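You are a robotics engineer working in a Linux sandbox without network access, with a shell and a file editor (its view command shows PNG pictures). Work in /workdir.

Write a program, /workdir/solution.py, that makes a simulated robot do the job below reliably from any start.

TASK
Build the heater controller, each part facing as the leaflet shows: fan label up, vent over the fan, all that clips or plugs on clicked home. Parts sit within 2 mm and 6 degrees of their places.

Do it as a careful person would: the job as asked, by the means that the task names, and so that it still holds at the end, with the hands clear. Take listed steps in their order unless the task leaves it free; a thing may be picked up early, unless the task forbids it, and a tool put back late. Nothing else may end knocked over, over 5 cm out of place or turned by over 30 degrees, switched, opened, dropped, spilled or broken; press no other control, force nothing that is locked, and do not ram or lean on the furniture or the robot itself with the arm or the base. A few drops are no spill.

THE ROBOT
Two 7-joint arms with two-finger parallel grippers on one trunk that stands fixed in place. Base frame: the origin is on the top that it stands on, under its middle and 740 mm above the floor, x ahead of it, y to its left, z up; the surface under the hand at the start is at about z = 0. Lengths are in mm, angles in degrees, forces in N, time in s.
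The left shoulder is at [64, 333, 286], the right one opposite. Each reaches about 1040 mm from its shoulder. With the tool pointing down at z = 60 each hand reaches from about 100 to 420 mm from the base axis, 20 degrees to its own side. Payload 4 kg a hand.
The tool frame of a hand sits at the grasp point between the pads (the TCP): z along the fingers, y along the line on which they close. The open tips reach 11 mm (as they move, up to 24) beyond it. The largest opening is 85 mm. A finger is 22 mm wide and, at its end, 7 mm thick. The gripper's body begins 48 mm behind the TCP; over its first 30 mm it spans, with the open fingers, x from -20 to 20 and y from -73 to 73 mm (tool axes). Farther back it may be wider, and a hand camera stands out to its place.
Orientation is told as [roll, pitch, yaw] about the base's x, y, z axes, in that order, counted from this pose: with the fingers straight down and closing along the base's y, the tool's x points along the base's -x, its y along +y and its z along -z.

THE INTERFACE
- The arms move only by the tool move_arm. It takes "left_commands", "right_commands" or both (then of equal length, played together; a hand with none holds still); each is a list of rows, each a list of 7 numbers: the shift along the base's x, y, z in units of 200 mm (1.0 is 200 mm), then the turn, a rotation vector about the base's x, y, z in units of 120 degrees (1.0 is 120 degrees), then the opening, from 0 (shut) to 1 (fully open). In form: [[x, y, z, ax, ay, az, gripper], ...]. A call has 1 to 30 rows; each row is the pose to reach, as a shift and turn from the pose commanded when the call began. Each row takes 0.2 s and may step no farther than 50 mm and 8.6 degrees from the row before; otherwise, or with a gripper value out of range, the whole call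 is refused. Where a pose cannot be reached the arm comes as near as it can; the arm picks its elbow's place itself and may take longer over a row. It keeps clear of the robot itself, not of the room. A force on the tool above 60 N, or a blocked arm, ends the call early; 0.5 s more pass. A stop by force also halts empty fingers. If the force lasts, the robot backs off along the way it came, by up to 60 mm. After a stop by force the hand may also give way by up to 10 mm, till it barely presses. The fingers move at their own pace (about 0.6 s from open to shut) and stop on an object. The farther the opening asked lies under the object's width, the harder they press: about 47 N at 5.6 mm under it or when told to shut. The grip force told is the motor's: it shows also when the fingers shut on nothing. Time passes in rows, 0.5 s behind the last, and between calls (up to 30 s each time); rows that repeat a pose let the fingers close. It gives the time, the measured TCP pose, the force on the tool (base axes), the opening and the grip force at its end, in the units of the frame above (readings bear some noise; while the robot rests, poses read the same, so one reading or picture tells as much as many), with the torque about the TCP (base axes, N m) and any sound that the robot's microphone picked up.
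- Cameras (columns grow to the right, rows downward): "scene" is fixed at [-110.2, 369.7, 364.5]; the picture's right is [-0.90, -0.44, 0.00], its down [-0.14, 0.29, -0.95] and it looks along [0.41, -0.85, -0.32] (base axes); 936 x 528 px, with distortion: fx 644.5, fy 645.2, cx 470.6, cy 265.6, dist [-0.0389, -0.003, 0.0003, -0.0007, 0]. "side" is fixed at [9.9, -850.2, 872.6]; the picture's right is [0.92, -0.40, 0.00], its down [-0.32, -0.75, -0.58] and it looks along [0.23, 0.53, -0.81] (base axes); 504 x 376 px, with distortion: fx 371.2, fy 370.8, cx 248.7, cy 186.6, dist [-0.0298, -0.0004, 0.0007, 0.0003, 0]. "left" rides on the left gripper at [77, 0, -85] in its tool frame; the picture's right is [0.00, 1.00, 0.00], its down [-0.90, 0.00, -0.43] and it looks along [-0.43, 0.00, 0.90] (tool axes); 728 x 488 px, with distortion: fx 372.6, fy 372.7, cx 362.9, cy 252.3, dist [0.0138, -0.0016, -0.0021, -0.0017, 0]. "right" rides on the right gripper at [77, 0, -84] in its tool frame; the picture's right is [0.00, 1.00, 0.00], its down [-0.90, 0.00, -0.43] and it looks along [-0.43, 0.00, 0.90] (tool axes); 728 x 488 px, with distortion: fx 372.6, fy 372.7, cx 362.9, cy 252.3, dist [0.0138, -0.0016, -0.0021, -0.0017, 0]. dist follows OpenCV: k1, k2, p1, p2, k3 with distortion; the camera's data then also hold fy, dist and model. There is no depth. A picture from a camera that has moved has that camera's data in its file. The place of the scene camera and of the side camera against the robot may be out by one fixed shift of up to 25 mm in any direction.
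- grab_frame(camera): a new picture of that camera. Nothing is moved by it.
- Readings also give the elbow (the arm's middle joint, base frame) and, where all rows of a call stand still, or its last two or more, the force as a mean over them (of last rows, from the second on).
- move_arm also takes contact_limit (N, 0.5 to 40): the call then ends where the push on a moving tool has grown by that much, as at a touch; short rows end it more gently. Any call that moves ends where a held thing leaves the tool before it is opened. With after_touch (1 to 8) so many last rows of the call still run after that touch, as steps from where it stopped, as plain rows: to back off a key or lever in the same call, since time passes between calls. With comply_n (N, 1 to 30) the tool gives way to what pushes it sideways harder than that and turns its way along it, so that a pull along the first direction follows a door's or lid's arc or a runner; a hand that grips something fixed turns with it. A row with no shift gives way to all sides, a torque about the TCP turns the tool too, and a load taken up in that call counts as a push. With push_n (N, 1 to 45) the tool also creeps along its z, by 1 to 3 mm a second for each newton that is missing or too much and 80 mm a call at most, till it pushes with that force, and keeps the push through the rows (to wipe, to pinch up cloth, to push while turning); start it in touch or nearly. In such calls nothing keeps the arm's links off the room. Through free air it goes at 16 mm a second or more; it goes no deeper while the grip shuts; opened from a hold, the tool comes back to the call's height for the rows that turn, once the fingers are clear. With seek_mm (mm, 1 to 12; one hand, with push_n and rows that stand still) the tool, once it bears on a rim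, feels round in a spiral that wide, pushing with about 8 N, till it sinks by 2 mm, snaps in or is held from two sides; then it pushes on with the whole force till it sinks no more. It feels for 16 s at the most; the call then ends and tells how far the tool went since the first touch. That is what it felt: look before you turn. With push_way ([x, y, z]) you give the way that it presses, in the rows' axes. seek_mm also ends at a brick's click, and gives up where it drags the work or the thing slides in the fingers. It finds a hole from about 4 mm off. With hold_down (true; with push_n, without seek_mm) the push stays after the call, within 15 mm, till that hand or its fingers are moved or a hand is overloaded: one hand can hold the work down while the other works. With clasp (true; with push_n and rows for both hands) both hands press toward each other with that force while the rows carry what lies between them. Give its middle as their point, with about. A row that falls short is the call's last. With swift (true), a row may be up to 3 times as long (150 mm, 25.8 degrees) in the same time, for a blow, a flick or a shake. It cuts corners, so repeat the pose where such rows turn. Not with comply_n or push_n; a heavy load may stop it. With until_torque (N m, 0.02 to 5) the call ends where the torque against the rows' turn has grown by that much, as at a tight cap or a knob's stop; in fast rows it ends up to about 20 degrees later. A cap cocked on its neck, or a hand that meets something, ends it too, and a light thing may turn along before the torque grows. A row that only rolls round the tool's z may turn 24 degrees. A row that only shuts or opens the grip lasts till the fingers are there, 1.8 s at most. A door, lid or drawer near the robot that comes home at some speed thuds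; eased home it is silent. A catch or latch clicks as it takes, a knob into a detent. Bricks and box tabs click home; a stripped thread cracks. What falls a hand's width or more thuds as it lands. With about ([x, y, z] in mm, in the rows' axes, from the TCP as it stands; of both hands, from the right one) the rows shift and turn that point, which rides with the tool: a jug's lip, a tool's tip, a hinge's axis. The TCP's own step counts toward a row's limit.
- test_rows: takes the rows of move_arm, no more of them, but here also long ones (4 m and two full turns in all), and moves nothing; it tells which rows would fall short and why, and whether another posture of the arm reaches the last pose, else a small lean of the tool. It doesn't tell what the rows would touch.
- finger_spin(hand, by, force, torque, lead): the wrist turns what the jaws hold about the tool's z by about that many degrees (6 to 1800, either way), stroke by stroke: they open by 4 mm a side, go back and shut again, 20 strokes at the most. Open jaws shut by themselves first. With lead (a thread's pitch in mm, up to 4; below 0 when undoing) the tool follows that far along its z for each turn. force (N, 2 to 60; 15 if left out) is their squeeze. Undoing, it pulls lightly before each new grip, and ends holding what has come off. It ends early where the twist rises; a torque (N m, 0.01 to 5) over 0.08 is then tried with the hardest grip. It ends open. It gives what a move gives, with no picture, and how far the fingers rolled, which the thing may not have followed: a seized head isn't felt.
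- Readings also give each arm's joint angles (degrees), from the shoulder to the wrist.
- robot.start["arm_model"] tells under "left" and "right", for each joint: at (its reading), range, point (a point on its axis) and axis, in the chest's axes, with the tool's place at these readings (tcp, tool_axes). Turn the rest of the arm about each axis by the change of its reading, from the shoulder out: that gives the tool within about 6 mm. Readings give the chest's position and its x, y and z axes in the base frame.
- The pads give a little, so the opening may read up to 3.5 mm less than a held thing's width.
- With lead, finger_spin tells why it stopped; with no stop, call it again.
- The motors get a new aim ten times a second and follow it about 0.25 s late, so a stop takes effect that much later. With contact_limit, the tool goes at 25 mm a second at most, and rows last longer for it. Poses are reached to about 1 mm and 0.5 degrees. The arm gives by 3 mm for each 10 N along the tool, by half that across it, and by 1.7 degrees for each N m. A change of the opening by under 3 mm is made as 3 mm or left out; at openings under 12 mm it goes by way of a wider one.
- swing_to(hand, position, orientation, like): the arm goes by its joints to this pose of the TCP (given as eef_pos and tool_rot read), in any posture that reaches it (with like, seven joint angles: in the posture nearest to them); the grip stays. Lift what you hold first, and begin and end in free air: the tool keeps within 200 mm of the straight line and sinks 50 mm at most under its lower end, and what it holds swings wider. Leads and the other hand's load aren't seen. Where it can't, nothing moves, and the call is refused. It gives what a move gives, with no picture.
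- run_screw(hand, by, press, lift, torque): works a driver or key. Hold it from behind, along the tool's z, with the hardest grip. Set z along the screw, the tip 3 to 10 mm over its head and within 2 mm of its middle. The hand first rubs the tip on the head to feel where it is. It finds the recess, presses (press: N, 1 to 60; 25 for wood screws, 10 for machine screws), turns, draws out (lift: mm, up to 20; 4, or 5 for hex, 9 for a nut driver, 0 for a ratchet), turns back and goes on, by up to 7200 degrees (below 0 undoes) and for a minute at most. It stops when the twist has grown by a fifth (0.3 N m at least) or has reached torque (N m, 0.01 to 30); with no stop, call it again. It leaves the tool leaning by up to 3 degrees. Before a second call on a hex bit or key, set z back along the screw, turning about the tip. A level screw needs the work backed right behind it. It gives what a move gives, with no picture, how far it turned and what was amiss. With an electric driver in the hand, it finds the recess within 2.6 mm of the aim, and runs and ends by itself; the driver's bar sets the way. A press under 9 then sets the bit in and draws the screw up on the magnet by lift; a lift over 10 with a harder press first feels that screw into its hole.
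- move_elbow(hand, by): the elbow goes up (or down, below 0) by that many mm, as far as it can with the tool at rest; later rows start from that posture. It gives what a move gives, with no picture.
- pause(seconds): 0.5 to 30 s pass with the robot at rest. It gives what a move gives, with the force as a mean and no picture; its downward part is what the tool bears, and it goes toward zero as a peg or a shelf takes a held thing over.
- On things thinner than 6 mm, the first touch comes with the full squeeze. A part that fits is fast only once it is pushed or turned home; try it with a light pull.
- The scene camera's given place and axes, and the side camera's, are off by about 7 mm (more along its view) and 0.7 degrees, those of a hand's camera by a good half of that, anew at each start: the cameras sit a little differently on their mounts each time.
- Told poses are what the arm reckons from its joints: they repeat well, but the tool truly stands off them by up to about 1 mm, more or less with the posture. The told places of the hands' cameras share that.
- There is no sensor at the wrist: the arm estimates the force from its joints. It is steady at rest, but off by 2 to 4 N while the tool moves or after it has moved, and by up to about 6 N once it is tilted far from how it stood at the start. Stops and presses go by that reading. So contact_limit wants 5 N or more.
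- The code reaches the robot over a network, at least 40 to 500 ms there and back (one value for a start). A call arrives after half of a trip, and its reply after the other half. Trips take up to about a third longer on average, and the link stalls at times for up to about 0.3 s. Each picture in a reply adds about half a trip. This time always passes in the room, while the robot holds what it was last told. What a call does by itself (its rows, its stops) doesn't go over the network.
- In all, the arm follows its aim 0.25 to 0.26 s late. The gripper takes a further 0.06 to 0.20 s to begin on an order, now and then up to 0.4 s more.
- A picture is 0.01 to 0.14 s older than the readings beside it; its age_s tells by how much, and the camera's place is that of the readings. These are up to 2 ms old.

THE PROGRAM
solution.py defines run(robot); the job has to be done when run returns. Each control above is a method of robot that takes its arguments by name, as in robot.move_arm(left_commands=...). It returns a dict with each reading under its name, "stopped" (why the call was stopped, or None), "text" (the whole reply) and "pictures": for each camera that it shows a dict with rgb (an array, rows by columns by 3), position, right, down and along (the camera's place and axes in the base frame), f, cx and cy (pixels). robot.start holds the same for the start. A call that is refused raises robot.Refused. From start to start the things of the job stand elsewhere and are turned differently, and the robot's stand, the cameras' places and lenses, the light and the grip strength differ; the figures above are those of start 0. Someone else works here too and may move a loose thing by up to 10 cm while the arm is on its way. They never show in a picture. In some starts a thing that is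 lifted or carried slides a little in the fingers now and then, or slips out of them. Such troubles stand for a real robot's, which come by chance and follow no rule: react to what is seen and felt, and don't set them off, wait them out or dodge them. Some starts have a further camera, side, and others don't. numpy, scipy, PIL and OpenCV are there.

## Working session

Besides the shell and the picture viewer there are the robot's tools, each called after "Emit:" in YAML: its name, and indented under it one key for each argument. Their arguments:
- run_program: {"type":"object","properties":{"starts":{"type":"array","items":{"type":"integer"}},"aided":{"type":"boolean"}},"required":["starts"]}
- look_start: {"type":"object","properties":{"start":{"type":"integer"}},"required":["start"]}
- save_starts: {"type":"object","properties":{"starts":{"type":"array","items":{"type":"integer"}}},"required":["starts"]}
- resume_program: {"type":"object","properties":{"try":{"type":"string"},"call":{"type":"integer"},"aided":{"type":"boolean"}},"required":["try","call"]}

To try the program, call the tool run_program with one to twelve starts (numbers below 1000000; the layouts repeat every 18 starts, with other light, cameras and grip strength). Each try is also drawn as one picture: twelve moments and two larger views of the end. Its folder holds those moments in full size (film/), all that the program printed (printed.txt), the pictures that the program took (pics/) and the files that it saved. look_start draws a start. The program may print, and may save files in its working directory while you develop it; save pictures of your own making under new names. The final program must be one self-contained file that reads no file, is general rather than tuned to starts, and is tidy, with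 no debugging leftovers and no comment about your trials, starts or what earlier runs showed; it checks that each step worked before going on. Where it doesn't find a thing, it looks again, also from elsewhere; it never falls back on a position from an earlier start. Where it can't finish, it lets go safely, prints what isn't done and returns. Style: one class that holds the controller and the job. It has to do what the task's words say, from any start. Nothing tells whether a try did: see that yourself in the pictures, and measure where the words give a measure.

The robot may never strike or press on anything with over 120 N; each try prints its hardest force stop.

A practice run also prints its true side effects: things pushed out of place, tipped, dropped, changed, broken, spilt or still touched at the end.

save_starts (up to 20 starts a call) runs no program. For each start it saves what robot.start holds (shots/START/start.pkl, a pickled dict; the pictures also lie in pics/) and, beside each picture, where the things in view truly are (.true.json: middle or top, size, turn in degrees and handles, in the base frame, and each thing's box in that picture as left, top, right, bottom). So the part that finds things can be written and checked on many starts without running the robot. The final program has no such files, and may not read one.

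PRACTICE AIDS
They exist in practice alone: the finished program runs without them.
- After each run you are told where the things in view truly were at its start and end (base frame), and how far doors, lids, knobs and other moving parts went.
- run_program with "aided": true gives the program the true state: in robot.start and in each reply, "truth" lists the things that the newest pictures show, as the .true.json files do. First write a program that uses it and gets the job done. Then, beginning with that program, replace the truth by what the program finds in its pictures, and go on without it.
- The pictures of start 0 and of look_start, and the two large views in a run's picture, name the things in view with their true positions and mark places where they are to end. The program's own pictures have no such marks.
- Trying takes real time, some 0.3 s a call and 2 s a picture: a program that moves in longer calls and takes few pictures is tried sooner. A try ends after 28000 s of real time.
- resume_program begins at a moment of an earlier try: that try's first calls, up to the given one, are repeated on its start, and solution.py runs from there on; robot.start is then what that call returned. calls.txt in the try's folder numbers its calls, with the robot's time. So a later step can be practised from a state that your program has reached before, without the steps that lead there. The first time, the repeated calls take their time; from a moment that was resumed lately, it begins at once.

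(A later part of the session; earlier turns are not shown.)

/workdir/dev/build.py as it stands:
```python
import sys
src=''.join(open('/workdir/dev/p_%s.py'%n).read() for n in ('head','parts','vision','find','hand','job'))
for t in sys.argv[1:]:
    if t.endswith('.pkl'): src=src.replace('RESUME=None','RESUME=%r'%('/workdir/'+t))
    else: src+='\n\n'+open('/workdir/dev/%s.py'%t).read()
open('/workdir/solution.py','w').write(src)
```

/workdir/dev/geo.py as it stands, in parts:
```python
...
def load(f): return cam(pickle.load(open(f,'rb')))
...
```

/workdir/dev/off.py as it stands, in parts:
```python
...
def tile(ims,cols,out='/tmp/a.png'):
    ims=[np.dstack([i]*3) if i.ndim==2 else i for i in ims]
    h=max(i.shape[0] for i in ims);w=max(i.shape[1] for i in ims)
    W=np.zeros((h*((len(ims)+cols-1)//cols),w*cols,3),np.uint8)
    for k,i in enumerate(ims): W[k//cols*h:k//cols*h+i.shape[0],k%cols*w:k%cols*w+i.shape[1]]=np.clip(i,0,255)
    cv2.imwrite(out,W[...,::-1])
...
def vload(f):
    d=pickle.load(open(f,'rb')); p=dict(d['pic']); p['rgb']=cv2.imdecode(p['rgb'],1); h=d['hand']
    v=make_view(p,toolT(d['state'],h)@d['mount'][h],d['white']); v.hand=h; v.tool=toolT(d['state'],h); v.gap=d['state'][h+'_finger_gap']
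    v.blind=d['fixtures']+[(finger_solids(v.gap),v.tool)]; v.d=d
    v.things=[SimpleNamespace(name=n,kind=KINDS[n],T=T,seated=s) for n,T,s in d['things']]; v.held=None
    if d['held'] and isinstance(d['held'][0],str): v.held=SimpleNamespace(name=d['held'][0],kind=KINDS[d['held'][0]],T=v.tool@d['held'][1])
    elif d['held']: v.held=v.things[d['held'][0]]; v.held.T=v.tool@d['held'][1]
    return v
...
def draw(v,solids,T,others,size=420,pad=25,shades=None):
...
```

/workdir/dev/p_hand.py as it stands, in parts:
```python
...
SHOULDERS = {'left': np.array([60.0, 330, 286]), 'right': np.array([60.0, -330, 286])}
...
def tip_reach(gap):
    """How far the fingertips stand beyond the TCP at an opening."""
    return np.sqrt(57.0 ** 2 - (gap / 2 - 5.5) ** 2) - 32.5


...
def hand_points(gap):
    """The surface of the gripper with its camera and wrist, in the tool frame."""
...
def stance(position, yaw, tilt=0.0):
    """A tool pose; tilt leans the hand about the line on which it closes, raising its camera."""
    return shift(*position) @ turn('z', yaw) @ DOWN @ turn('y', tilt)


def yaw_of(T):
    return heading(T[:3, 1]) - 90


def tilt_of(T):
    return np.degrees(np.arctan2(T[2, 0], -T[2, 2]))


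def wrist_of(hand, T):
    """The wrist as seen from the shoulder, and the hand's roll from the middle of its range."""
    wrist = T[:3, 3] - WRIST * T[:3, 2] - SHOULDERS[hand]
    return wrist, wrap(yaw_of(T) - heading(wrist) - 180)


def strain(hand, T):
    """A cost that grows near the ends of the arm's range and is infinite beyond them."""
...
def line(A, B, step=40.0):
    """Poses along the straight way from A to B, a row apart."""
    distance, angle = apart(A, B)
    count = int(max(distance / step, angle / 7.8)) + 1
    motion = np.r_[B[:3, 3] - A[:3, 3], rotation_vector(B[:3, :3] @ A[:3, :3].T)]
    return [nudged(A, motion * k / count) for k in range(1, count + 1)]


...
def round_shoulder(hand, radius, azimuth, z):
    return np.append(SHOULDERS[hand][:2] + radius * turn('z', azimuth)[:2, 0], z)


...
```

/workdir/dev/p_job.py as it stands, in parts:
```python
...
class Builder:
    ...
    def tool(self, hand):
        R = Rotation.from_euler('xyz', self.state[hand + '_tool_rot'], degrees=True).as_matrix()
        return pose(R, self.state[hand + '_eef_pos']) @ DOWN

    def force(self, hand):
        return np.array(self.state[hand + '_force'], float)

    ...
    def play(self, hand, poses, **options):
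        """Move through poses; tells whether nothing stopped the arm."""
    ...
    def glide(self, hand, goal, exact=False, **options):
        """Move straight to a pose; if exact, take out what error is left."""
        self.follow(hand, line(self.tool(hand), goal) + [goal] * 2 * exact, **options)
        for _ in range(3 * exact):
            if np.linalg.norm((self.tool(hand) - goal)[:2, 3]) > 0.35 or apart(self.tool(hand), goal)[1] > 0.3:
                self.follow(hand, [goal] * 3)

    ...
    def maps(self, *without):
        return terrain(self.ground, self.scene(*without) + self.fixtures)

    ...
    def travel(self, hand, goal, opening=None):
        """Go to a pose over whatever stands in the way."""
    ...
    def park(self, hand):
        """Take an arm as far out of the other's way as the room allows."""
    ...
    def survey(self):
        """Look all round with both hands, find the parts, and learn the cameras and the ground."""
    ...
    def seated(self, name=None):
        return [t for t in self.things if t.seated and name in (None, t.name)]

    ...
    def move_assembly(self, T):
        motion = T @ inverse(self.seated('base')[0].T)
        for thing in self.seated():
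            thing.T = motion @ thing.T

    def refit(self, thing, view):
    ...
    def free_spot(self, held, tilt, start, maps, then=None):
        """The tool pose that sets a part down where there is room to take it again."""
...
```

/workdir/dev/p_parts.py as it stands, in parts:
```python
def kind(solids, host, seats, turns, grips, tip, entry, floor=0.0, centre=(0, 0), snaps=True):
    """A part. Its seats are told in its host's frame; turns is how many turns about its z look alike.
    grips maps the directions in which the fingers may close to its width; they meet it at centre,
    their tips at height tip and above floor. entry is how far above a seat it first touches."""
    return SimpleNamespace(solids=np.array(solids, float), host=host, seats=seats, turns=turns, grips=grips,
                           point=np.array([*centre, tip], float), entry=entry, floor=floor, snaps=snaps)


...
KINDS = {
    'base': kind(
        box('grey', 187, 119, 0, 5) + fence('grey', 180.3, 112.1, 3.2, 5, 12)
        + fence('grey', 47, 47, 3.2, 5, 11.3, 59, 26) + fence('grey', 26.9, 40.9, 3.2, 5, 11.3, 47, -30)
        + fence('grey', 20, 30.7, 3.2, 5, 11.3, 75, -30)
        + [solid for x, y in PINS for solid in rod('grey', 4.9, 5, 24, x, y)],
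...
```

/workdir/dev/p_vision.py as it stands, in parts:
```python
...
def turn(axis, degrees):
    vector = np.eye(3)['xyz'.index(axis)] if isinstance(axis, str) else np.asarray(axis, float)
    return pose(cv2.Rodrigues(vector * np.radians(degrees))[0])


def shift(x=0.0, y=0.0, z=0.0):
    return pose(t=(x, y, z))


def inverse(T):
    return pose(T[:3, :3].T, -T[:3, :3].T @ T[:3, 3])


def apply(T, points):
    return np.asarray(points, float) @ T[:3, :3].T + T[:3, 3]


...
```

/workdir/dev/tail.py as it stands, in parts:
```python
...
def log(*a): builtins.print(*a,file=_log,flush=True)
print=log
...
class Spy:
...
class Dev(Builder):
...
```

View /tmp/a.png

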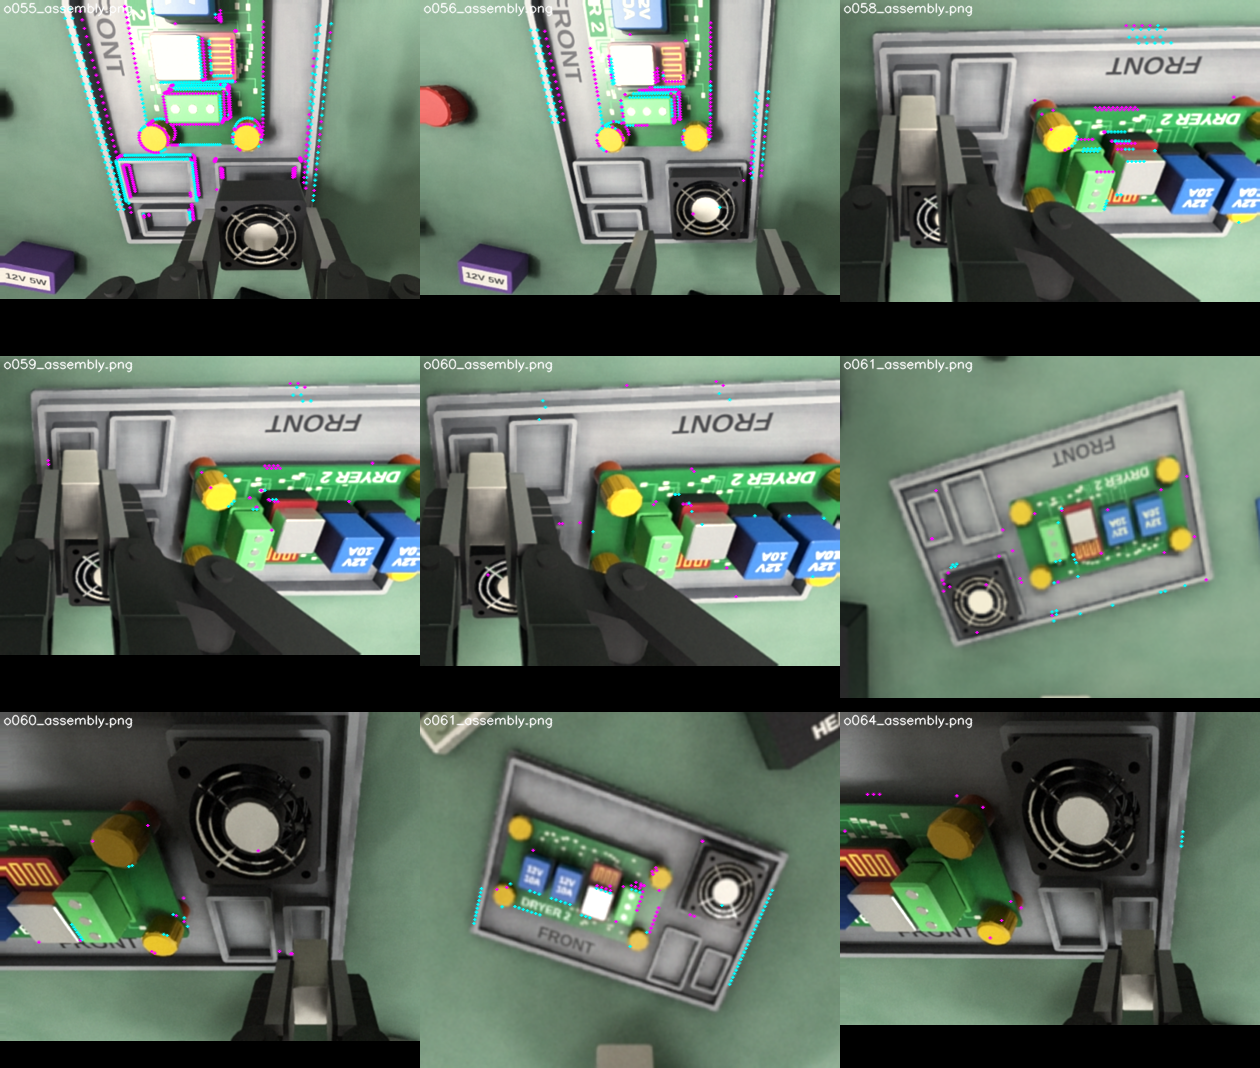

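```bash
cd /workdir && python3 - <<'E'
exec(open('dev/off.py').read())
for k in (30,50,55,58,60):
    v=vload(f'runs/010_start8/v{k:03d}.pkl'); b=[t for t in v.things if t.name=='base'][0]; print(k,np.linalg.det(b.T[:3,:3]))
E
sed -n '92,108p' runs/010_start3/calls.txt | cut -c1-420; echo; sed -n '552,566p' runs/010_start0/calls.txt | cut -c1-420
```

```text
30 0.9999999987685407
50 0.9999272862081241
55 0.9993457661834648
58 0.9941272809399564
60 0.9483702616777996
92 154.5 s move_arm
93 159.1 s move_arm
94 159.4 s test_rows
95 164.8 s move_arm
96 166.0 s move_arm
97 167.2 s pause
98 167.4 s grab_frame
99 168.7 s move_arm
100 170.8 s move_arm
101 172.3 s move_arm
102 173.3 s move_arm
103 177.4 s move_arm
104 179.3 s move_arm
105 180.5 s move_arm
106 181.7 s move_arm
107 182.9 s move_arm
108 184.2 s move_arm

552 795.9 s move_arm
553 797.6 s move_arm
554 798.9 s pause
555 799.1 s grab_frame
556 800.4 s move_arm
557 802.5 s move_arm
558 803.9 s move_arm
559 805.3 s move_arm
560 806.6 s move_arm
561 808.4 s move_arm
562 809.4 s move_arm
563 813.4 s move_arm
564 814.7 s pause
565 815.0 s grab_frame
566 816.2 s move_arm
```

```bash
cd /workdir && python3 - <<'E'
exec(open('dev/off.py').read())
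for f in ['runs/010_start0/v%03d.pkl'%k for k in (47,48,55,56,57,58,59,60)]+['runs/010_start3/v%03d.pkl'%k for k in (9,10,11,12,13,14,15)]:
    v=vload(f); s=v.d['state']; h=v.hand; print(f[5:],h,s[h+'_eef_pos'],s[h+'_tool_rot'],s[h+'_joint angles'],s[h+'_elbow'],'strain %.1f'%strain(h,v.tool),np.round(wrist_of(h,v.tool)[1]))
s=pickle.load(open('shots/0/start.pkl','rb'))
for h in('left','right'):
    m=s['arm_model'][h]; print(h, m if not isinstance(m,dict) else json.dumps(m,default=lambda x:np.asarray(x).tolist()))
E
grep -n "SHORT\|test_rows" runs/010_start*/log.txt | cut -c1-250 | grep -v "start3.*#1[01][0-9]" | head -50
```

```text
010_start0/v047.pkl left [269.5, -96.5, 72.9] [0.5, -39.0, 60.2] [79.5, 58.5, 1.0, 69.1, 23.3, 84.5, 32.0] [131.0, -22.1, 506.0] strain 0.0 -40.0
010_start0/v048.pkl left [293.4, -69.3, 58.6] [0.2, 50.8, 40.2] [-0.6, 70.2, -54.6, 97.6, 3.0, 43.6, 103.5] [454.1, 342.0, 432.9] strain 0.1 -110.0
010_start0/v055.pkl left [136.8, -241.4, 71.1] [0.3, 45.3, 73.7] [41.0, 53.2, -40.8, 117.5, 1.4, -16.7, 46.4] [317.0, 116.0, 541.2] strain 0.0 -38.0
010_start0/v056.pkl left [274.3, -101.7, 56.6] [0.0, -45.3, 79.9] [77.8, 70.5, 8.8, 48.6, 11.7, 101.9, 26.5] [148.8, -56.8, 426.0] strain 0.3 -25.0
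010_start0/v057.pkl left [286.0, -84.9, 56.6] [0.1, -45.3, 79.9] [77.2, 68.6, 10.1, 53.4, 11.5, 98.6, 27.6] [153.1, -50.9, 438.1] strain 0.0 -27.0
010_start0/v058.pkl left [297.9, -66.3, 56.8] [-0.1, -44.8, 80.2] [75.8, 66.2, 9.7, 58.9, 12.7, 94.7, 27.7] [160.1, -41.9, 455.0] strain 0.0 -28.0
010_start0/v059.pkl left [292.9, -84.3, 57.4] [-0.2, -45.0, 80.3] [76.1, 68.4, 9.0, 53.4, 12.7, 98.3, 27.3] [159.1, -48.8, 439.9] strain 0.0 -27.0
010_start0/v060.pkl left [286.9, -95.9, 57.2] [0.1, -45.1, 80.1] [76.9, 70.0, 9.7, 49.6, 11.6, 100.9, 27.7] [155.2, -54.0, 428.8] strain 0.2 -26.0
010_start3/v009.pkl right [312.2, 200.8, 72.6] [-0.1, -0.1, -134.4] [65.2, 50.4, 1.7, 72.7, -1.7, 57.0, -17.6] [201.0, -37.9, 554.2] strain 0.0 -19.0
010_start3/v010.pkl right [125.7, 67.1, 66.2] [0.0, -0.4, -118.4] [78.0, 33.4, -3.3, 113.1, 3.1, 33.9, -21.7] [113.1, -105.1, 637.2] strain 0.0 -19.0
010_start3/v011.pkl right [126.2, 69.1, 77.1] [-0.3, 0.0, -118.9] [77.4, 32.1, -3.8, 112.7, 2.9, 35.2, -21.9] [114.0, -114.1, 642.9] strain 0.0 -19.0
010_start3/v012.pkl right [247.8, 258.2, 73.3] [0.1, 0.0, -118.9] [71.2, 54.2, -2.3, 64.2, 2.2, 61.6, -12.4] [175.1, -9.1, 532.0] strain 0.0 -11.0
010_start3/v013.pkl right [162.8, 48.1, 67.4] [0.1, 0.1, -118.8] [72.0, 32.2, -3.7, 115.5, 3.9, 32.4, -17.2] [133.9, -119.0, 642.0] strain 0.0 -14.0
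010_start3/v014.pkl right [162.0, 48.9, 77.2] [0.1, -0.1, -118.4] [72.7, 31.0, -2.8, 114.8, 2.6, 34.4, -15.6] [130.0, -125.2, 647.0] strain 0.0 -13.0
010_start3/v015.pkl left [217.9, 484.3, 72.4] [0.2, -12.0, -164.5] [103.9, -31.2, 134.9, 137.1, 41.1, 40.0, -18.7] [126.9, 534.0, 648.1] strain 0.0 -23.0
left {"at": [52.83, 36.93, 15.13, 54.9, -9.06, 88.98, 139.52], "range": [[-175.0, 175.0], [-126.0, 126.0], [-175.0, 175.0], [2.0, 145.0], [-175.0, 175.0], [-117.0, 117.0], [-175.0, 175.0]], "point": [[60.0, 330.0, -128.3], [64.3, 333.2, 0.0], [145.7, 236.4, 168.2], [218.0, 130.9, 335.4], [372.4, -9.2, 331.3], [452.8, -78.2, 329.7], [453.0, -78.7, 162.2]], "axis": [[0.0, 0.0, -1.0], [0.7968, 0.6042, 0.0], [0.363, -0.4788, 0.7994], [0.6432, 0.7495, 0.1568], [0.7603, -0.6494, -0.0149], [0.6494, 0.7604, -0.0007], [0.0016, -0.0024, -1.0]], "slides": [false, false, false, false, false, false, false], "tcp": [453.2, -79.0, 20.2], "tool_axes": [[-1.0, 0.0003, -0.0016], [0.0003, 1.0, -0.0024], [0.0016, -0.0024, -1.0]]}
right {"at": [-17.86, 29.3, 27.63, 78.57, -13.55, 75.35, -134.09], "range": [[-175.0, 175.0], [-126.0, 126.0], [-175.0, 175.0], [2.0, 145.0], [-175.0, 175.0], [-117.0, 117.0], [-175.0, 175.0]], "point": [[60.0, -330.0, -128.3], [58.4, -335.1, 0.0], [154.4, -372.8, 183.5], [256.6, -399.8, 365.5], [401.2, -540.0, 311.5], [472.7, -613.4, 284.8], [472.8, -613.4, 117.4]], "axis": [[0.0, 0.0, 1.0], [0.3068, 0.9518, 0.0], [-0.4658, 0.1501, -0.8721], [0.6567, 0.7192, -0.2269], [-0.6737, 0.6947, 0.2522], [0.7178, 0.6962, -0.0002], [-0.0004, 0.0007, 1.0]], "slides": [false, false, false, false, false, false, false], "tcp": [472.9, -613.5, -24.7], "tool_axes": [[-1.0, -0.0007, -0.0004], [-0.0007, 1.0, -0.0007], [0.0004, -0.0007, -1.0]]}
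runs/010_start0/log.txt:98:   test_rows: right hand would fall short: row 8, 9, 10, 11, 12, 13 (row 8: joint 6, 7 at its end (1 is at the shoulder); short by 40.0 mm and 7.0 degrees; another posture of the arm reaches the last pose)
runs/010_start0/log.txt:99:   test_rows: right hand would fall short: row 6, 7, 8, 9, 10 (row 6: joint 6, 7 at its end (1 is at the shoulder); short by 21.0 mm and 3.0 degrees; another posture of the arm reaches the last pose)
runs/010_start0/log.txt:100:   test_rows: right hand would fall short: row 5, 6, 7, 8 (row 5: joint 6, 7 at its end (1 is at the shoulder); short by 26.0 mm and 3.0 degrees; another posture of the arm reaches the last pose)
runs/010_start0/log.txt:101:   test_rows: right hand would fall short: row 4, 5, 6 (row 4: joint 6, 7 at its end (1 is at the shoulder); short by 31.0 mm and 2.0 degrees; another posture of the arm reaches the last pose)
runs/010_start0/log.txt:102:   test_rows: right hand would fall short: row 4, 5, 6 (row 4: joint 6, 7 at its end (1 is at the shoulder); short by 29.0 mm and 2.0 degrees; another posture of the arm reaches the last pose)
runs/010_start0/log.txt:103:   test_rows: right hand would fall short: row 4, 5, 6, 7 (row 4: joint 6, 7 at its end (1 is at the shoulder); short by 9.0 mm and 1.0 degrees; another posture of the arm reaches the last pose)
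runs/010_start0/log.txt:104:   test_rows: right hand would fall short: row 5, 6, 7, 8 (row 5: joint 6, 7 at its end (1 is at the shoulder); short by 27.0 mm and 4.0 degrees; another posture of the arm reaches the last pose)
runs/010_start0/log.txt:105:   test_rows: right hand would fall short: row 5, 6, 7, 8, 9 (row 5: joint 6, 7 at its end (1 is at the shoulder); short by 7.0 mm and 1.0 degrees; another posture of the arm reaches the last pose)
runs/010_start0/log.txt:106:   test_rows: left hand would fall short: row 19, 20, 21, 22, 23 (row 19: the arm would meet the other arm; short by 20.0 mm and 1.0 degrees; another posture of the arm reaches the last pose)
runs/010_start0/log.txt:107:   test_rows: left hand would fall short: row 21, 22, 23, 24 (row 21: the arm would meet the other arm; short by 31.0 mm and 4.0 degrees; another posture of the arm reaches the last pose)
runs/010_start0/log.txt:133:   test_rows: right hand would fall short: row 25, 26, 27, 28, 29, 30 (row 25: joint 6, 7 at its end (1 is at the shoulder); short by 6.0 mm and 5.0 degrees; another posture of the arm reaches the last pose)
runs/010_start1/log.txt:76:   test_rows: right hand would fall short: row 28, 29, 30 (row 28: the arm would meet the robot's body; short by 11.0 mm and 0.0 degrees; another posture of the arm reaches the last pose)
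runs/010_start1/log.txt:96:   #388 t=512.2 {} [400.6, -122.7, 40.6] F [1.9, -0.9, 1.7] gap 18.7 STOP: None  SHORT
runs/010_start1/log.txt:97:   #390 t=514.2 {} [399.5, -122.1, 32.6] F [1.3, 0.5, 1.5] gap 18.7 STOP: None  SHORT
runs/010_start1/log.txt:117:   test_rows: left hand would fall short: row 26 (row 26: the arm would meet the robot's body; short by 18.0 mm and 294.0 degrees; another posture of the arm reaches the last pose)
runs/010_start8/log.txt:191:   test_rows: right hand would fall short: row 8, 9, 10, 11, 12, 13, 14, 15, 16, 17 (row 8: the arm would meet the robot's body; short by 28.0 mm and 1.0 degrees; another posture of the arm reaches the last pose)
runs/010_start8/log.txt:192:   test_rows: right hand would fall short: row 8, 9, 10, 11, 12, 13, 14, 15, 16, 17 (row 8: the arm would meet the robot's body; short by 31.0 mm and 2.0 degrees; another posture of the arm reaches the last pose)
runs/010_start8/log.txt:193:   test_rows: right hand would fall short: row 9, 10, 11, 12, 13, 14, 15, 16, 17, 18, 19, 20, 21 (row 9: the arm would meet the robot's body; short by 24.0 mm and 5.0 degrees; another posture of the arm reaches the
runs/010_start8/log.txt:194:   test_rows: right hand would fall short: row 6, 7, 8 (row 6: the arm would meet the robot's body; short by 36.0 mm and 2.0 degrees; another posture of the arm reaches the last pose)
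runs/010_start8/log.txt:195:   test_rows: right hand would fall short: row 7, 8, 9, 10, 11, 12, 13 (row 7: the arm would meet the robot's body; short by 23.0 mm and 4.0 degrees; another posture of the arm reaches the last pose)
runs/010_start8/log.txt:196:   test_rows: right hand would fall short: row 8, 9, 10, 11, 12, 13, 14, 15, 16, 17 (row 8: the arm would meet the robot's body; short by 28.0 mm and 1.0 degrees; another posture of the arm reaches the last pose)
runs/010_start8/log.txt:197:   test_rows: right hand would fall short: row 8, 9, 10, 11, 12, 13, 14, 15, 16, 17 (row 8: the arm would meet the robot's body; short by 31.0 mm and 2.0 degrees; another posture of the arm reaches the last pose)
runs/010_start8/log.txt:198:   test_rows: right hand would fall short: row 9, 10, 11, 12, 13, 14, 15, 16, 17, 18, 19, 20, 21 (row 9: the arm would meet the robot's body; short by 24.0 mm and 5.0 degrees; another posture of the arm reaches the
runs/010_start8/log.txt:199:   test_rows: right hand would fall short: row 6, 7, 8 (row 6: the arm would meet the robot's body; short by 36.0 mm and 2.0 degrees; another posture of the arm reaches the last pose)
runs/010_start8/log.txt:200:   test_rows: right hand would fall short: row 7, 8, 9, 10, 11, 12, 13 (row 7: the arm would meet the robot's body; short by 23.0 mm and 4.0 degrees; another posture of the arm reaches the last pose)
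runs/010_start8/log.txt:222:   #858 t=1124.7 {} [-101.9, 205.7, 236.7] F [0.9, -0.6, 0.6] gap 24.0 STOP: None  SHORT
```

```bash
cd /workdir && sed -n '564,582p' runs/010_start0/calls.txt | tr '\n' ';'; ls runs/010_start0/film; python3 - <<'E'
exec(open('dev/off.py').read())
ims=[]
for k in (55,56,57,58):
    v=vload('runs/010_start0/v%03d.pkl'%k); ims.append(v.rgb); print(v.d['state']['left_force'], v.d['state']['right_eef_pos'])
tile(ims,2)
E
```

```text
564 814.7 s pause;565 815.0 s grab_frame;566 816.2 s move_arm;567 817.2 s move_arm;568 818.4 s move_arm;569 819.5 s move_arm;570 820.6 s move_arm;571 821.8 s pause;572 822.1 s grab_frame;573 823.5 s move_arm;574 824.5 s move_arm;575 825.6 s move_arm;576 826.8 s move_arm;577 827.8 s move_arm;578 829.1 s pause;579 829.4 s grab_frame;580 831.6 s move_arm;581 832.5 s move_arm;582 833.7 s move_arm;00_0s.png
01_38s.png
02_83s.png
03_123s.png
04_170s.png
05_234s.png
06_290s.png
07_402s.png
08_554s.png
09_728s.png
10_808s.png
11_917s.png
[3.9, 0.0, 0.8] [59.7, -630.0, 320.1]
[-0.1, 0.2, -0.2] [59.7, -630.0, 320.1]
[-0.4, 0.6, -0.1] [59.6, -630.0, 320.1]
[-0.6, -0.3, 1.8] [59.6, -630.0, 320.1]
```

View /tmp/a.png

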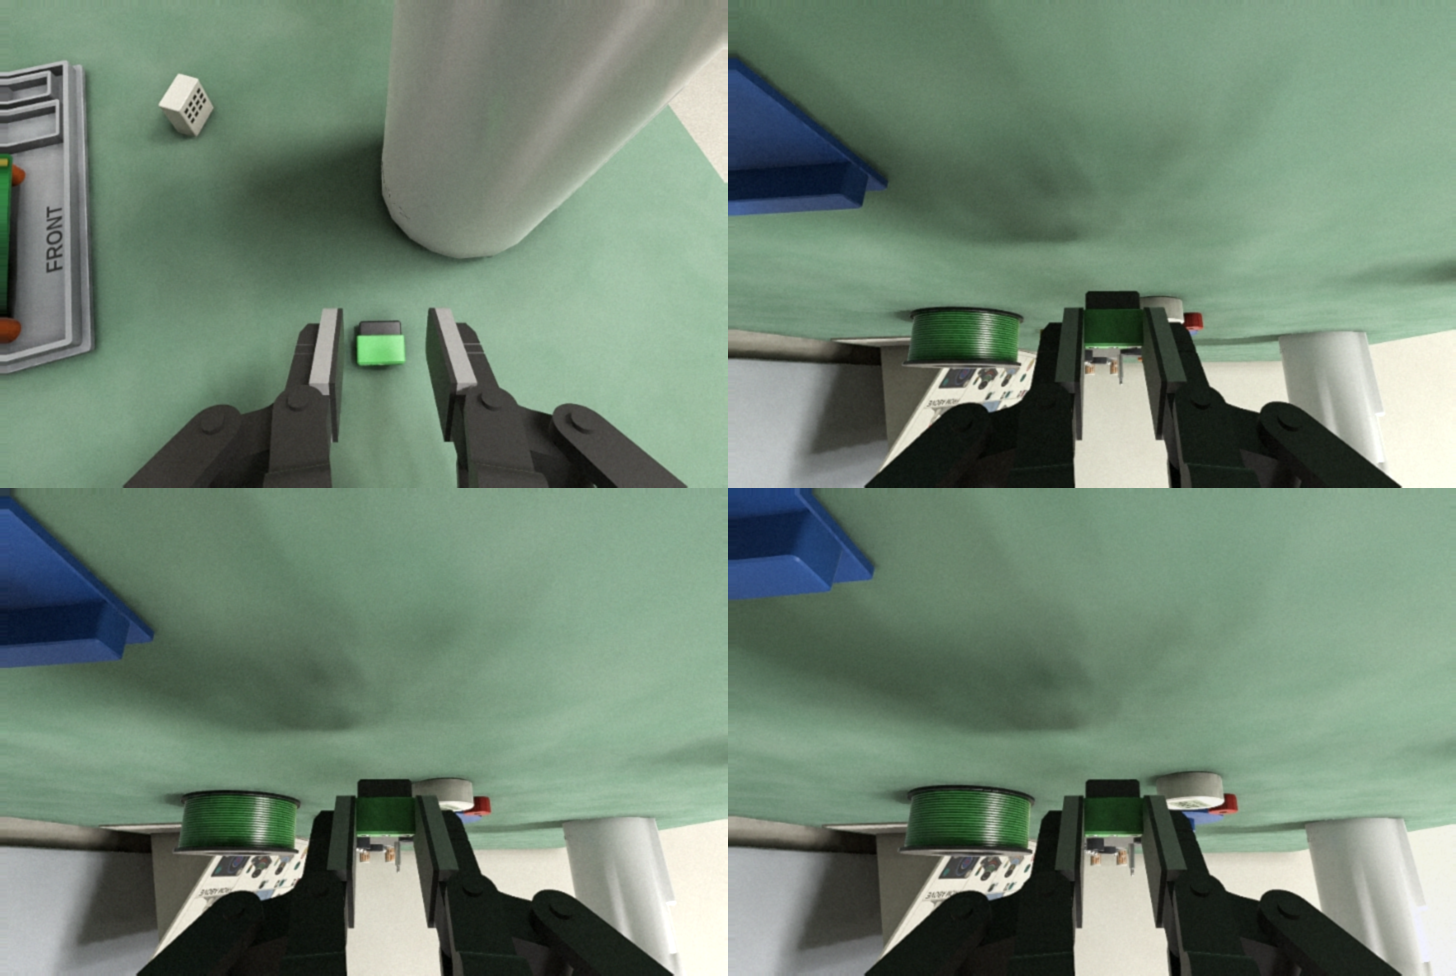

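View /workdir/runs/010_start0/film.png

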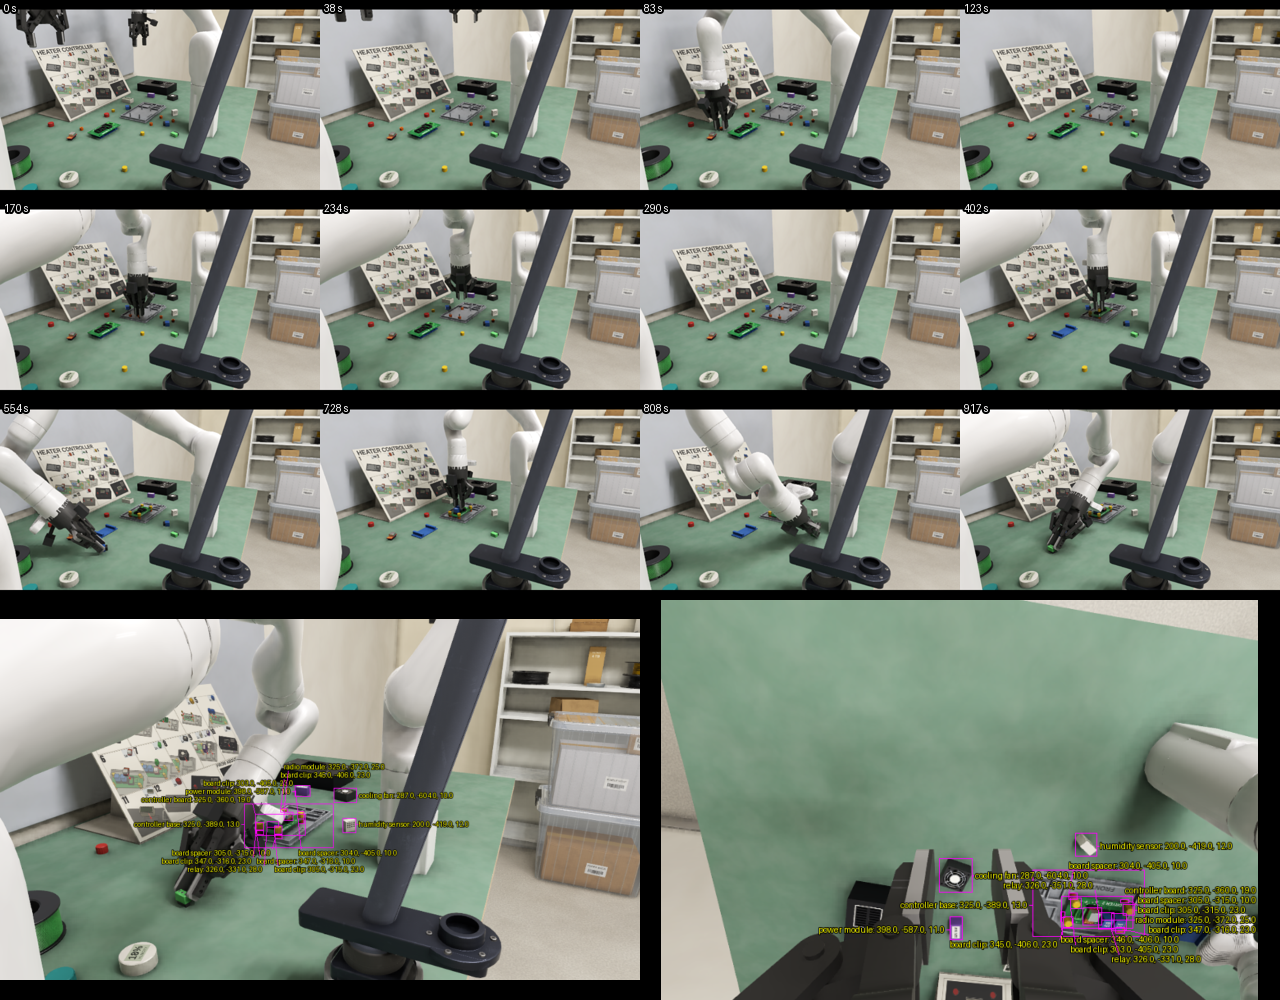

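```bash
cd /workdir && python3 - <<'E'
import re
s=open('dev/p_job.py').read()
s=s.replace("""        motion = T @ inverse(self.seated('base')[0].T)
        for thing in self.seated():
            thing.T = motion @ thing.T
""","""        motion = T @ np.linalg.inv(self.seated('base')[0].T)
        for thing in self.seated():
            thing.T = motion @ thing.T
""")
open('dev/p_job.py','w').write(s)
E
cat > dev/x3.py <<'E'
def run(robot):
    b=Dev(Spy(robot))
    try:
        b.survey(); hand='left'
        def J(tag): s=b.state; log(tag,s['t'],s[hand+'_eef_pos'],s[hand+'_joint angles'],s[hand+'_elbow'])
        J('start'); b.state=robot.move_elbow(hand=hand,by=100); J('elbow'); log(b.state['text'][:300])
        b.state=robot.move_elbow(hand=hand,by=100); J('elbow'); log(b.state['text'][:300])
        b.park('right')
        for tilt in (-39,-45,-52,-60,45,57):
            P=stance((0,0,0),0,min(max(tilt,-39),50))@shift(0,0,-tip_reach(22))
            held=SimpleNamespace(name='plug',kind=KINDS['plug'],hand=hand,width=22,T=inverse(P)@shift(z=-13))
            g=b.free_spot(held,min(max(tilt,-39),50),b.tool(hand),b.maps())
            g=stance(g[:3,3],yaw_of(g),tilt); g=shift(z=-apply(g,hand_points(22))[:,2].min())@g
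            try:
                b.travel(hand,shift(z=30)@g,22); J(f'tilt {tilt}')
                b.state=robot.move_elbow(hand=hand,by=100); J('elbow'); log(b.state['text'][:200])
                b.glide(hand,shift(z=16)@g); f0=b.force(hand); t0=np.array(b.state[hand+'_torque'])
                for k in range(20):
                    b.play(hand,[shift(z=-1.5)@b.tool(hand)]*2); f=b.force(hand)-f0; t=np.array(b.state[hand+'_torque'])-t0
                    if f[2]>3: log('  dz',(b.tool(hand)-g)[2,3].round(1),'z',b.tool(hand)[2,3].round(1),'tilt',tilt_of(b.tool(hand)).round(1),f,t,'lever',(np.cross(f,t)/(f@f)*1000@turn('z',yaw_of(g))[:3,:3]).round())
                    if f[2]>12: break
                b.play(hand,line(b.tool(hand),shift(z=60)@b.tool(hand)))
            except RuntimeError as e: log(e)
        P=stance(round_shoulder(hand,420,0,260),180); b.travel(hand,P); J('front')
        for like in ([170,-20,170,100,0,60,0],[0,20,0,100,0,60,0]):
            try: b.state=robot.swing_to(hand=hand,position=round_shoulder(hand,420,-20,260).tolist(),orientation=[0,0,160],like=like); J('swing'); log(b.state['text'][:200])
            except robot.Refused as e: log('refused',e)
    except Exception: log(traceback.format_exc())
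E
python3 dev/build.py tail x3
```

```text
(no output)
```

Emit:
run_program:
  starts: [0]

```text
start 0: the program ran to its end; ended at 242 s after 156 calls; force stops 0; side effects: none; picture: runs/011_start0/film.png
truly, at the start (base frame, mm): controller base middle [325.0, -390.0, 13.0], turned -90.0 degrees; controller board middle [357.0, -176.0, 17.0], turned -94.0 degrees; cooling fan middle [287.0, -604.0, 10.0], turned 165.0 degrees; power module middle [398.0, -587.0, 11.0], turned 98.0 degrees; humidity sensor middle [200.0, -419.0, 12.0], turned 145.0 degrees; board spacer middle [180.0, -357.0, 5.0], turned -125.0 degrees; board spacer middle [241.0, -295.0, 5.0], turned 35.0 degrees; board spacer middle [442.0, -153.0, 5.0], turned 76.0 degrees; board spacer middle [237.0, -369.0, 5.0], turned -38.0 degrees; board clip middle [105.0, -433.0, 6.0], turned 68.0 degrees; board clip middle [174.0, -30.0, 6.0], turned 100.0 degrees; board clip middle [231.0, -215.0, 6.0], turned -161.0 degrees; board clip middle [448.0, -340.0, 6.0], turned -82.0 degrees; relay middle [190.0, -317.0, 8.0], turned 30.0 degrees; relay middle [410.0, -396.0, 8.0], turned -135.0 degrees; radio module middle [425.0, -93.0, 9.0], turned 17.0 degrees
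truly, at the end (base frame, mm): controller base middle [325.0, -390.0, 13.0], turned -90.0 degrees; controller board middle [357.0, -176.0, 17.0], turned -94.0 degrees; cooling fan middle [287.0, -604.0, 10.0], turned 165.0 degrees; power module middle [398.0, -587.0, 11.0], turned 98.0 degrees; humidity sensor middle [200.0, -419.0, 12.0], turned 145.0 degrees; board spacer middle [180.0, -357.0, 5.0], turned -125.0 degrees; board spacer middle [241.0, -295.0, 5.0], turned 35.0 degrees; board spacer middle [442.0, -153.0, 5.0], turned 76.0 degrees; board spacer middle [237.0, -369.0, 5.0], turned -38.0 degrees; board clip middle [105.0, -433.0, 6.0], turned 68.0 degrees; board clip middle [174.0, -30.0, 6.0], turned 100.0 degrees; board clip middle [231.0, -215.0, 6.0], turned -161.0 degrees; board clip middle [448.0, -340.0, 6.0], turned -82.0 degrees; relay middle [190.0, -317.0, 8.0], turned 30.0 degrees; relay middle [410.0, -396.0, 8.0], turned -135.0 degrees; radio module middle [425.0, -93.0, 9.0], turned 17.0 degrees
```

```bash
cd /workdir && cut -c1-250 runs/011_start0/log.txt | grep -v "^left_\|^right_\|^t:"
```

```text
survey bas0.86 spa0.74 spa0.70 spa0.69 spa0.65 boa0.62 cli0.87 cli0.87 cli0.85 cli0.84 rel0.85 rel0.81 rad0.71 plu0.84 fan0.82 sen0.74 pow0.75 hoo0.76 dis0.80 kno0.88 kno0.82
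{'left': array([-6.08, -4.32, -3.  ,  0.02, -0.61,  0.52]), 'right': array([-1.8 , -2.48,  3.2 , -0.14,  0.06,  0.24])}
start 39.0 [358.1, 20.0, 370.2] [89.7, 24.8, 70.1, 77.6, -23.4, 93.0, -111.8] [71.1, 148.1, 664.8]
elbow 61.0 [358.7, 20.1, 369.6] [56.9, 16.0, 15.6, 76.4, -4.3, 88.2, -130.7] [128.9, 234.0, 690.1]
left hand out of reach
elbow 62.1 [358.5, 20.1, 369.4] [57.0, 16.0, 15.7, 76.4, -4.3, 88.2, -130.7] [128.9, 234.0, 690.1]
left hand out of reac
tilt -39 68.9 [279.9, -79.8, 56.1] [12.4, 50.6, -36.5, 115.3, -36.6, 19.0, -61.9] [377.0, 266.9, 556.1]
elbow 71.3 [279.8, -79.7, 56.3] [32.1, 43.7, -7.1, 116.1, -68.8, 36.3, -34.5] [308.9, 180.1, 591.0]
  dz 0.2 z 26.0 tilt -39.3 [-2.1  0.8  4.8] [-0.05 -0.23  0.23] lever [-30.  35.  19.]
  dz 0.2 z 26.0 tilt -39.4 [-2.2  1.2  7. ] [-0.07 -0.22  0.25] lever [-18.  28.  10.]
  dz 0.2 z 26.0 tilt -39.4 [-2.   2.9 11.5] [-0.03 -0.2   0.26] lever [-12.  18.   3.]
  dz 0.1 z 25.9 tilt -39.5 [-2.4  3.6 13.7] [-0.01 -0.21  0.25] lever [-11.  15.   3.]
tilt -45 92.3 [286.2, -68.8, 54.6] [25.7, 47.2, -8.7, 116.5, -71.8, 41.0, -25.7] [340.1, 201.0, 572.1]
elbow 93.4 [286.1, -68.8, 54.7] [25.7, 47.2, -8.7, 116.6, -71.8, 40.9, -25.6] [339.9, 200.9, 573.0]
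  dz 0.1 z 25.0 tilt -45.3 [ 1.2 -0.3  3.7] [-0.04  0.29 -0.05] lever [ 40. -57.  22.]
  dz 0.1 z 25.0 tilt -45.4 [ 1.1 -0.1  6. ] [-0.02  0.32 -0.07] lever [ 27. -44.   9.]
  dz -0.0 z 24.9 tilt -45.5 [ 0.6  1.2 10.6] [-0.02  0.37  0.  ] lever [ 19. -29.   2.]
  dz -0.0 z 24.9 tilt -45.5 [ 0.8  1.7 13. ] [ 0.01  0.41 -0.06] lever [ 15. -28.   2.]
tilt -52 114.1 [274.8, -92.7, 63.4] [23.1, 50.8, -12.5, 115.5, -75.4, 44.1, -20.9] [360.9, 207.1, 552.9]
elbow 115.2 [274.5, -92.7, 63.4] [23.1, 50.8, -12.6, 115.5, -75.4, 44.1, -20.8] [360.9, 207.1, 552.9]
  dz -9.8 z 23.5 tilt -52.1 [-1.5 -1.7  3.3] [ 0.24 -0.19  0.04] lever [-63.   4.  43.]
  dz -9.9 z 23.4 tilt -52.3 [-1.4 -0.5  7.7] [ 0.22 -0.14  0.01] lever [-33.   1.   5.]
  dz -9.9 z 23.4 tilt -52.3 [-1.9  0.2  9.8] [ 0.19 -0.12  0.15] lever [-25.  -0.   2.]
tilt -60 141.9 [280.2, -80.4, 80.1] [17.0, 53.8, -13.4, 115.7, -75.2, 51.5, -15.5] [386.1, 235.9, 534.9]
elbow 143.3 [280.3, -80.4, 80.2] [24.3, 52.6, -3.1, 116.0, -79.2, 59.2, -13.5] [367.1, 197.1, 542.0]
  dz -9.8 z 40.8 tilt -60.2 [ 1.7 -3.   3.1] [ 0.62 -0.08 -0.42] lever [-141.   -1.   80.]
tilt 45 175.9 [261.4, -82.6, 54.8] [105.1, 48.5, 18.5, 113.7, 58.8, 37.4, -145.7] [-17.0, 23.1, 562.9]
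elbow 177.3 [261.7, -82.2, 54.7] [98.3, 47.6, 8.7, 113.5, 65.1, 43.5, -150.7] [19.9, 21.1, 569.0]
  dz -0.1 z 24.8 tilt 44.9 [-1.1  0.7  4.5] [ 0.02  0.02 -0.11] lever [ 8.  1. -2.]
  dz -0.1 z 24.8 tilt 45.0 [-2.   1.3  9.2] [ 0.08 -0.01 -0.08] lever [ 0. -6. -1.]
  dz -0.1 z 24.8 tilt 45.1 [-2.3  1.8 11.6] [ 0.07 -0.02 -0.08] lever [-1. -4. -1.]
  dz -0.2 z 24.7 tilt 45.2 [-3.1  2.6 15.9] [ 0.11 -0.05 -0.12] lever [-2. -5. -0.]
tilt 57 199.1 [242.1, -82.0, 53.3] [99.1, 55.4, -2.2, 111.1, 72.5, 62.5, -165.4] [11.1, -13.0, 525.0]
elbow 200.2 [241.6, -81.8, 52.9] [99.1, 55.4, -2.3, 111.1, 72.5, 62.4, -165.3] [11.1, -13.0, 525.0]
  dz -0.0 z 22.4 tilt 57.0 [-0.3 -0.3  4. ] [0.19 0.28 0.12] lever [ 71. -49.  -2.]
  dz -0.0 z 22.4 tilt 57.1 [-0.5  0.4  6.3] [0.14 0.27 0.08] lever [ 42. -23.  -5.]
  dz -0.2 z 22.2 tilt 57.3 [-1.4  0.7 10.6] [0.21 0.22 0.13] lever [ 20. -21.  -4.]
  dz -0.2 z 22.2 tilt 57.4 [-1.5  1.  12.9] [0.24 0.22 0.18] lever [ 16. -20.  -3.]
front 223.8 [480.2, 328.8, 260.4] [-18.2, 19.6, -24.8, 93.6, 8.6, 68.4, -8.2] [190.1, 379.1, 683.0]
swing 233.8 [454.5, 185.9, 260.2] [171.2, -19.8, 144.9, 95.4, 12.2, 68.4, -9.1] [199.8, 334.0, 682.9]
swing 241.8 [454.3, 186.8, 259.6] [12.7, 18.1, -9.5, 94.1, 3.2, 67.9, -2.8] [186.9, 307.0, 686.0]
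```

```bash
cd /workdir && python3 - <<'E'
exec(open('dev/off.py').read())
for l in range(18):
    s=pickle.load(open(f'shots/{l}/start.pkl','rb')); print(l,[int(np.hypot(*(np.array(s[h+'_eef_pos'])-SHOULDERS[h])[:2])) for h in('left','right')],end=' ')
print()
ims=[]
for f in ['runs/010_start0/v%03d.pkl'%k for k in (56,69,41,48)]+['runs/010_start8/v%03d.pkl'%k for k in (52,55,58)]+['runs/010_start1/v060.pkl']:
    v=vload(f); v.rgb=255*(np.clip(v.rgb,0,255)/255)**.6
    ims.append(draw(v,v.held.kind.solids,v.held.T,[],360,pad=35)); print(f,v.held.name,tilt_of(v.tool).round(),v.d['held'][1][:3,3])
tile(ims,4)
E
```

```text
0 [567, 500] 1 [570, 493] 2 [333, 437] 3 [384, 432] 4 [622, 486] 5 [611, 472] 6 [496, 474] 7 [393, 435] 8 [450, 500] 9 [633, 475] 10 [474, 455] 11 [465, 467] 12 [428, 474] 13 [465, 471] 14 [568, 463] 15 [489, 377] 16 [401, 423] 17 [442, 503] 
runs/010_start0/v056.pkl plug -45.0 [ 4.45  0.   33.8 ]
runs/010_start0/v069.pkl plug -45.0 [ 4.45  0.   33.8 ]
runs/010_start0/v041.pkl relay 51.0 [-9.1  -0.   32.46]
runs/010_start0/v048.pkl relay 51.0 [-9.    0.   33.03]
runs/010_start8/v052.pkl plug -0.0 [ 3.34 -0.   37.21]
runs/010_start8/v055.pkl fan 0.0 [ 0.5  0.  31.8]
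runs/010_start8/v058.pkl sensor -0.0 [-0.06  0.   34.9 ]
runs/010_start1/v060.pkl sensor -18.0 [ 3.44  0.   35.05]
```

View /tmp/a.png

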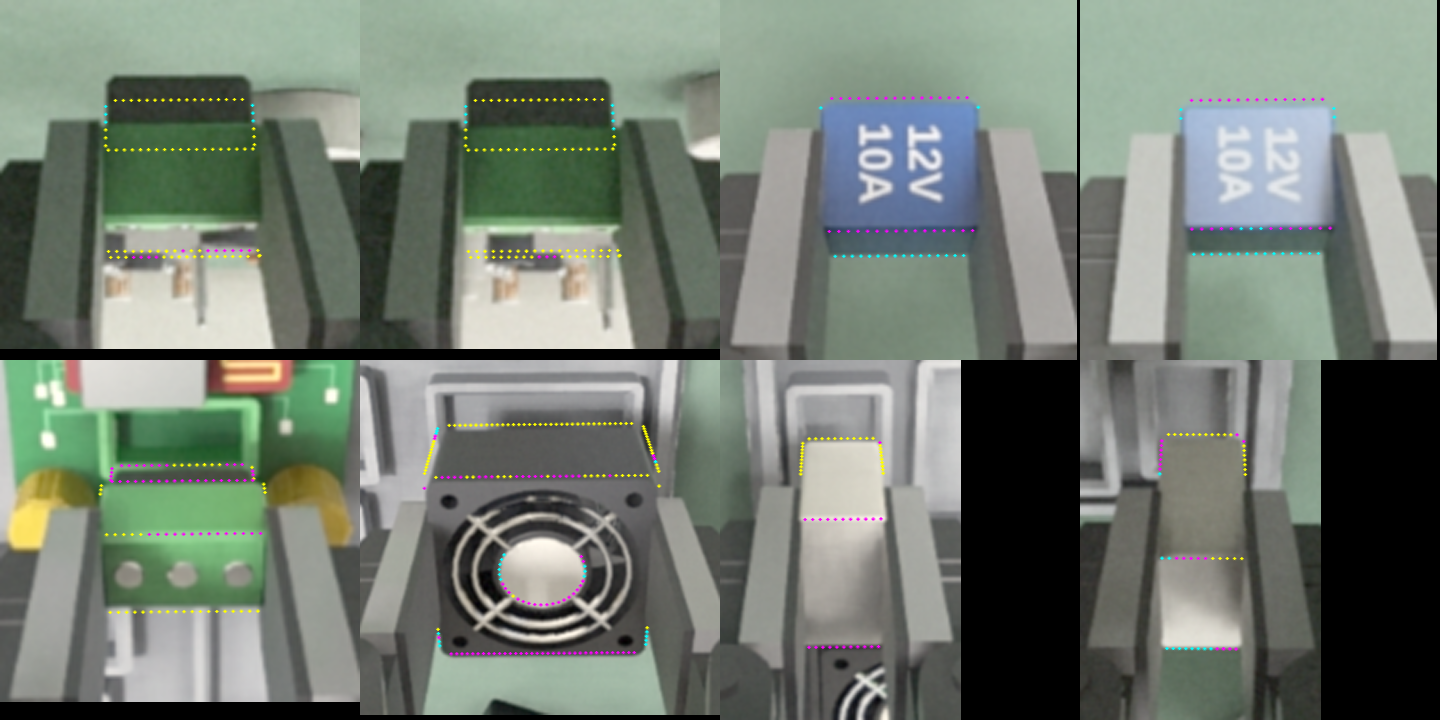

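```bash
cd /workdir && ls pics | head -30; python3 - <<'E'
import json,glob
print(json.dumps(json.load(open('shots/0/pics/000_right.true.json'))['things'][0]))
import cv2
im=cv2.imread('start0/pics/000_scene.png'); print(im.shape)
E
ls runs/003_start0 runs/004_start0 runs/002_start0| head -70 | tr '\n' ' '
```

```text
{"name": "controller base", "centre": [325.0, -390.0, 13.0], "size": [187.0, 119.0, 25.0], "yaw": -90.0, "tilt": 0, "foot_top_z": [0.0, 25.0], "box": [527, -3, 744, 57]}
(528, 936, 3)
runs/002_start0: calls.txt film film.png leaf0.pkl leaf0.png leaf1.pkl leaf1.png leaf2.pkl leaf2.png leaf3.pkl leaf3.png leaf4.pkl leaf4.png leaf5.pkl leaf5.png leaf6.pkl leaf6.png leaf7.pkl leaf7.png leaf8.pkl leaf8.png pics printed.txt solution.py  runs/003_start0: base0.pkl base0.png base1.pkl base1.png base2.pkl base2.png base3.pkl base3.png base4.pkl base4.png base5.pkl base5.png base6.pkl base6.png base7.pkl base7.png base8.pkl base8.png base9.pkl base9.png board0.pkl board0.png board1.pkl board1.png board2.pkl board2.png board3.pkl board3.png board4.pkl board4.png board5.pkl board5.png board6.pkl board6.png calls.txt film film.png pics printed.txt solution.py  runs/004_start0: calls.txt 
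```

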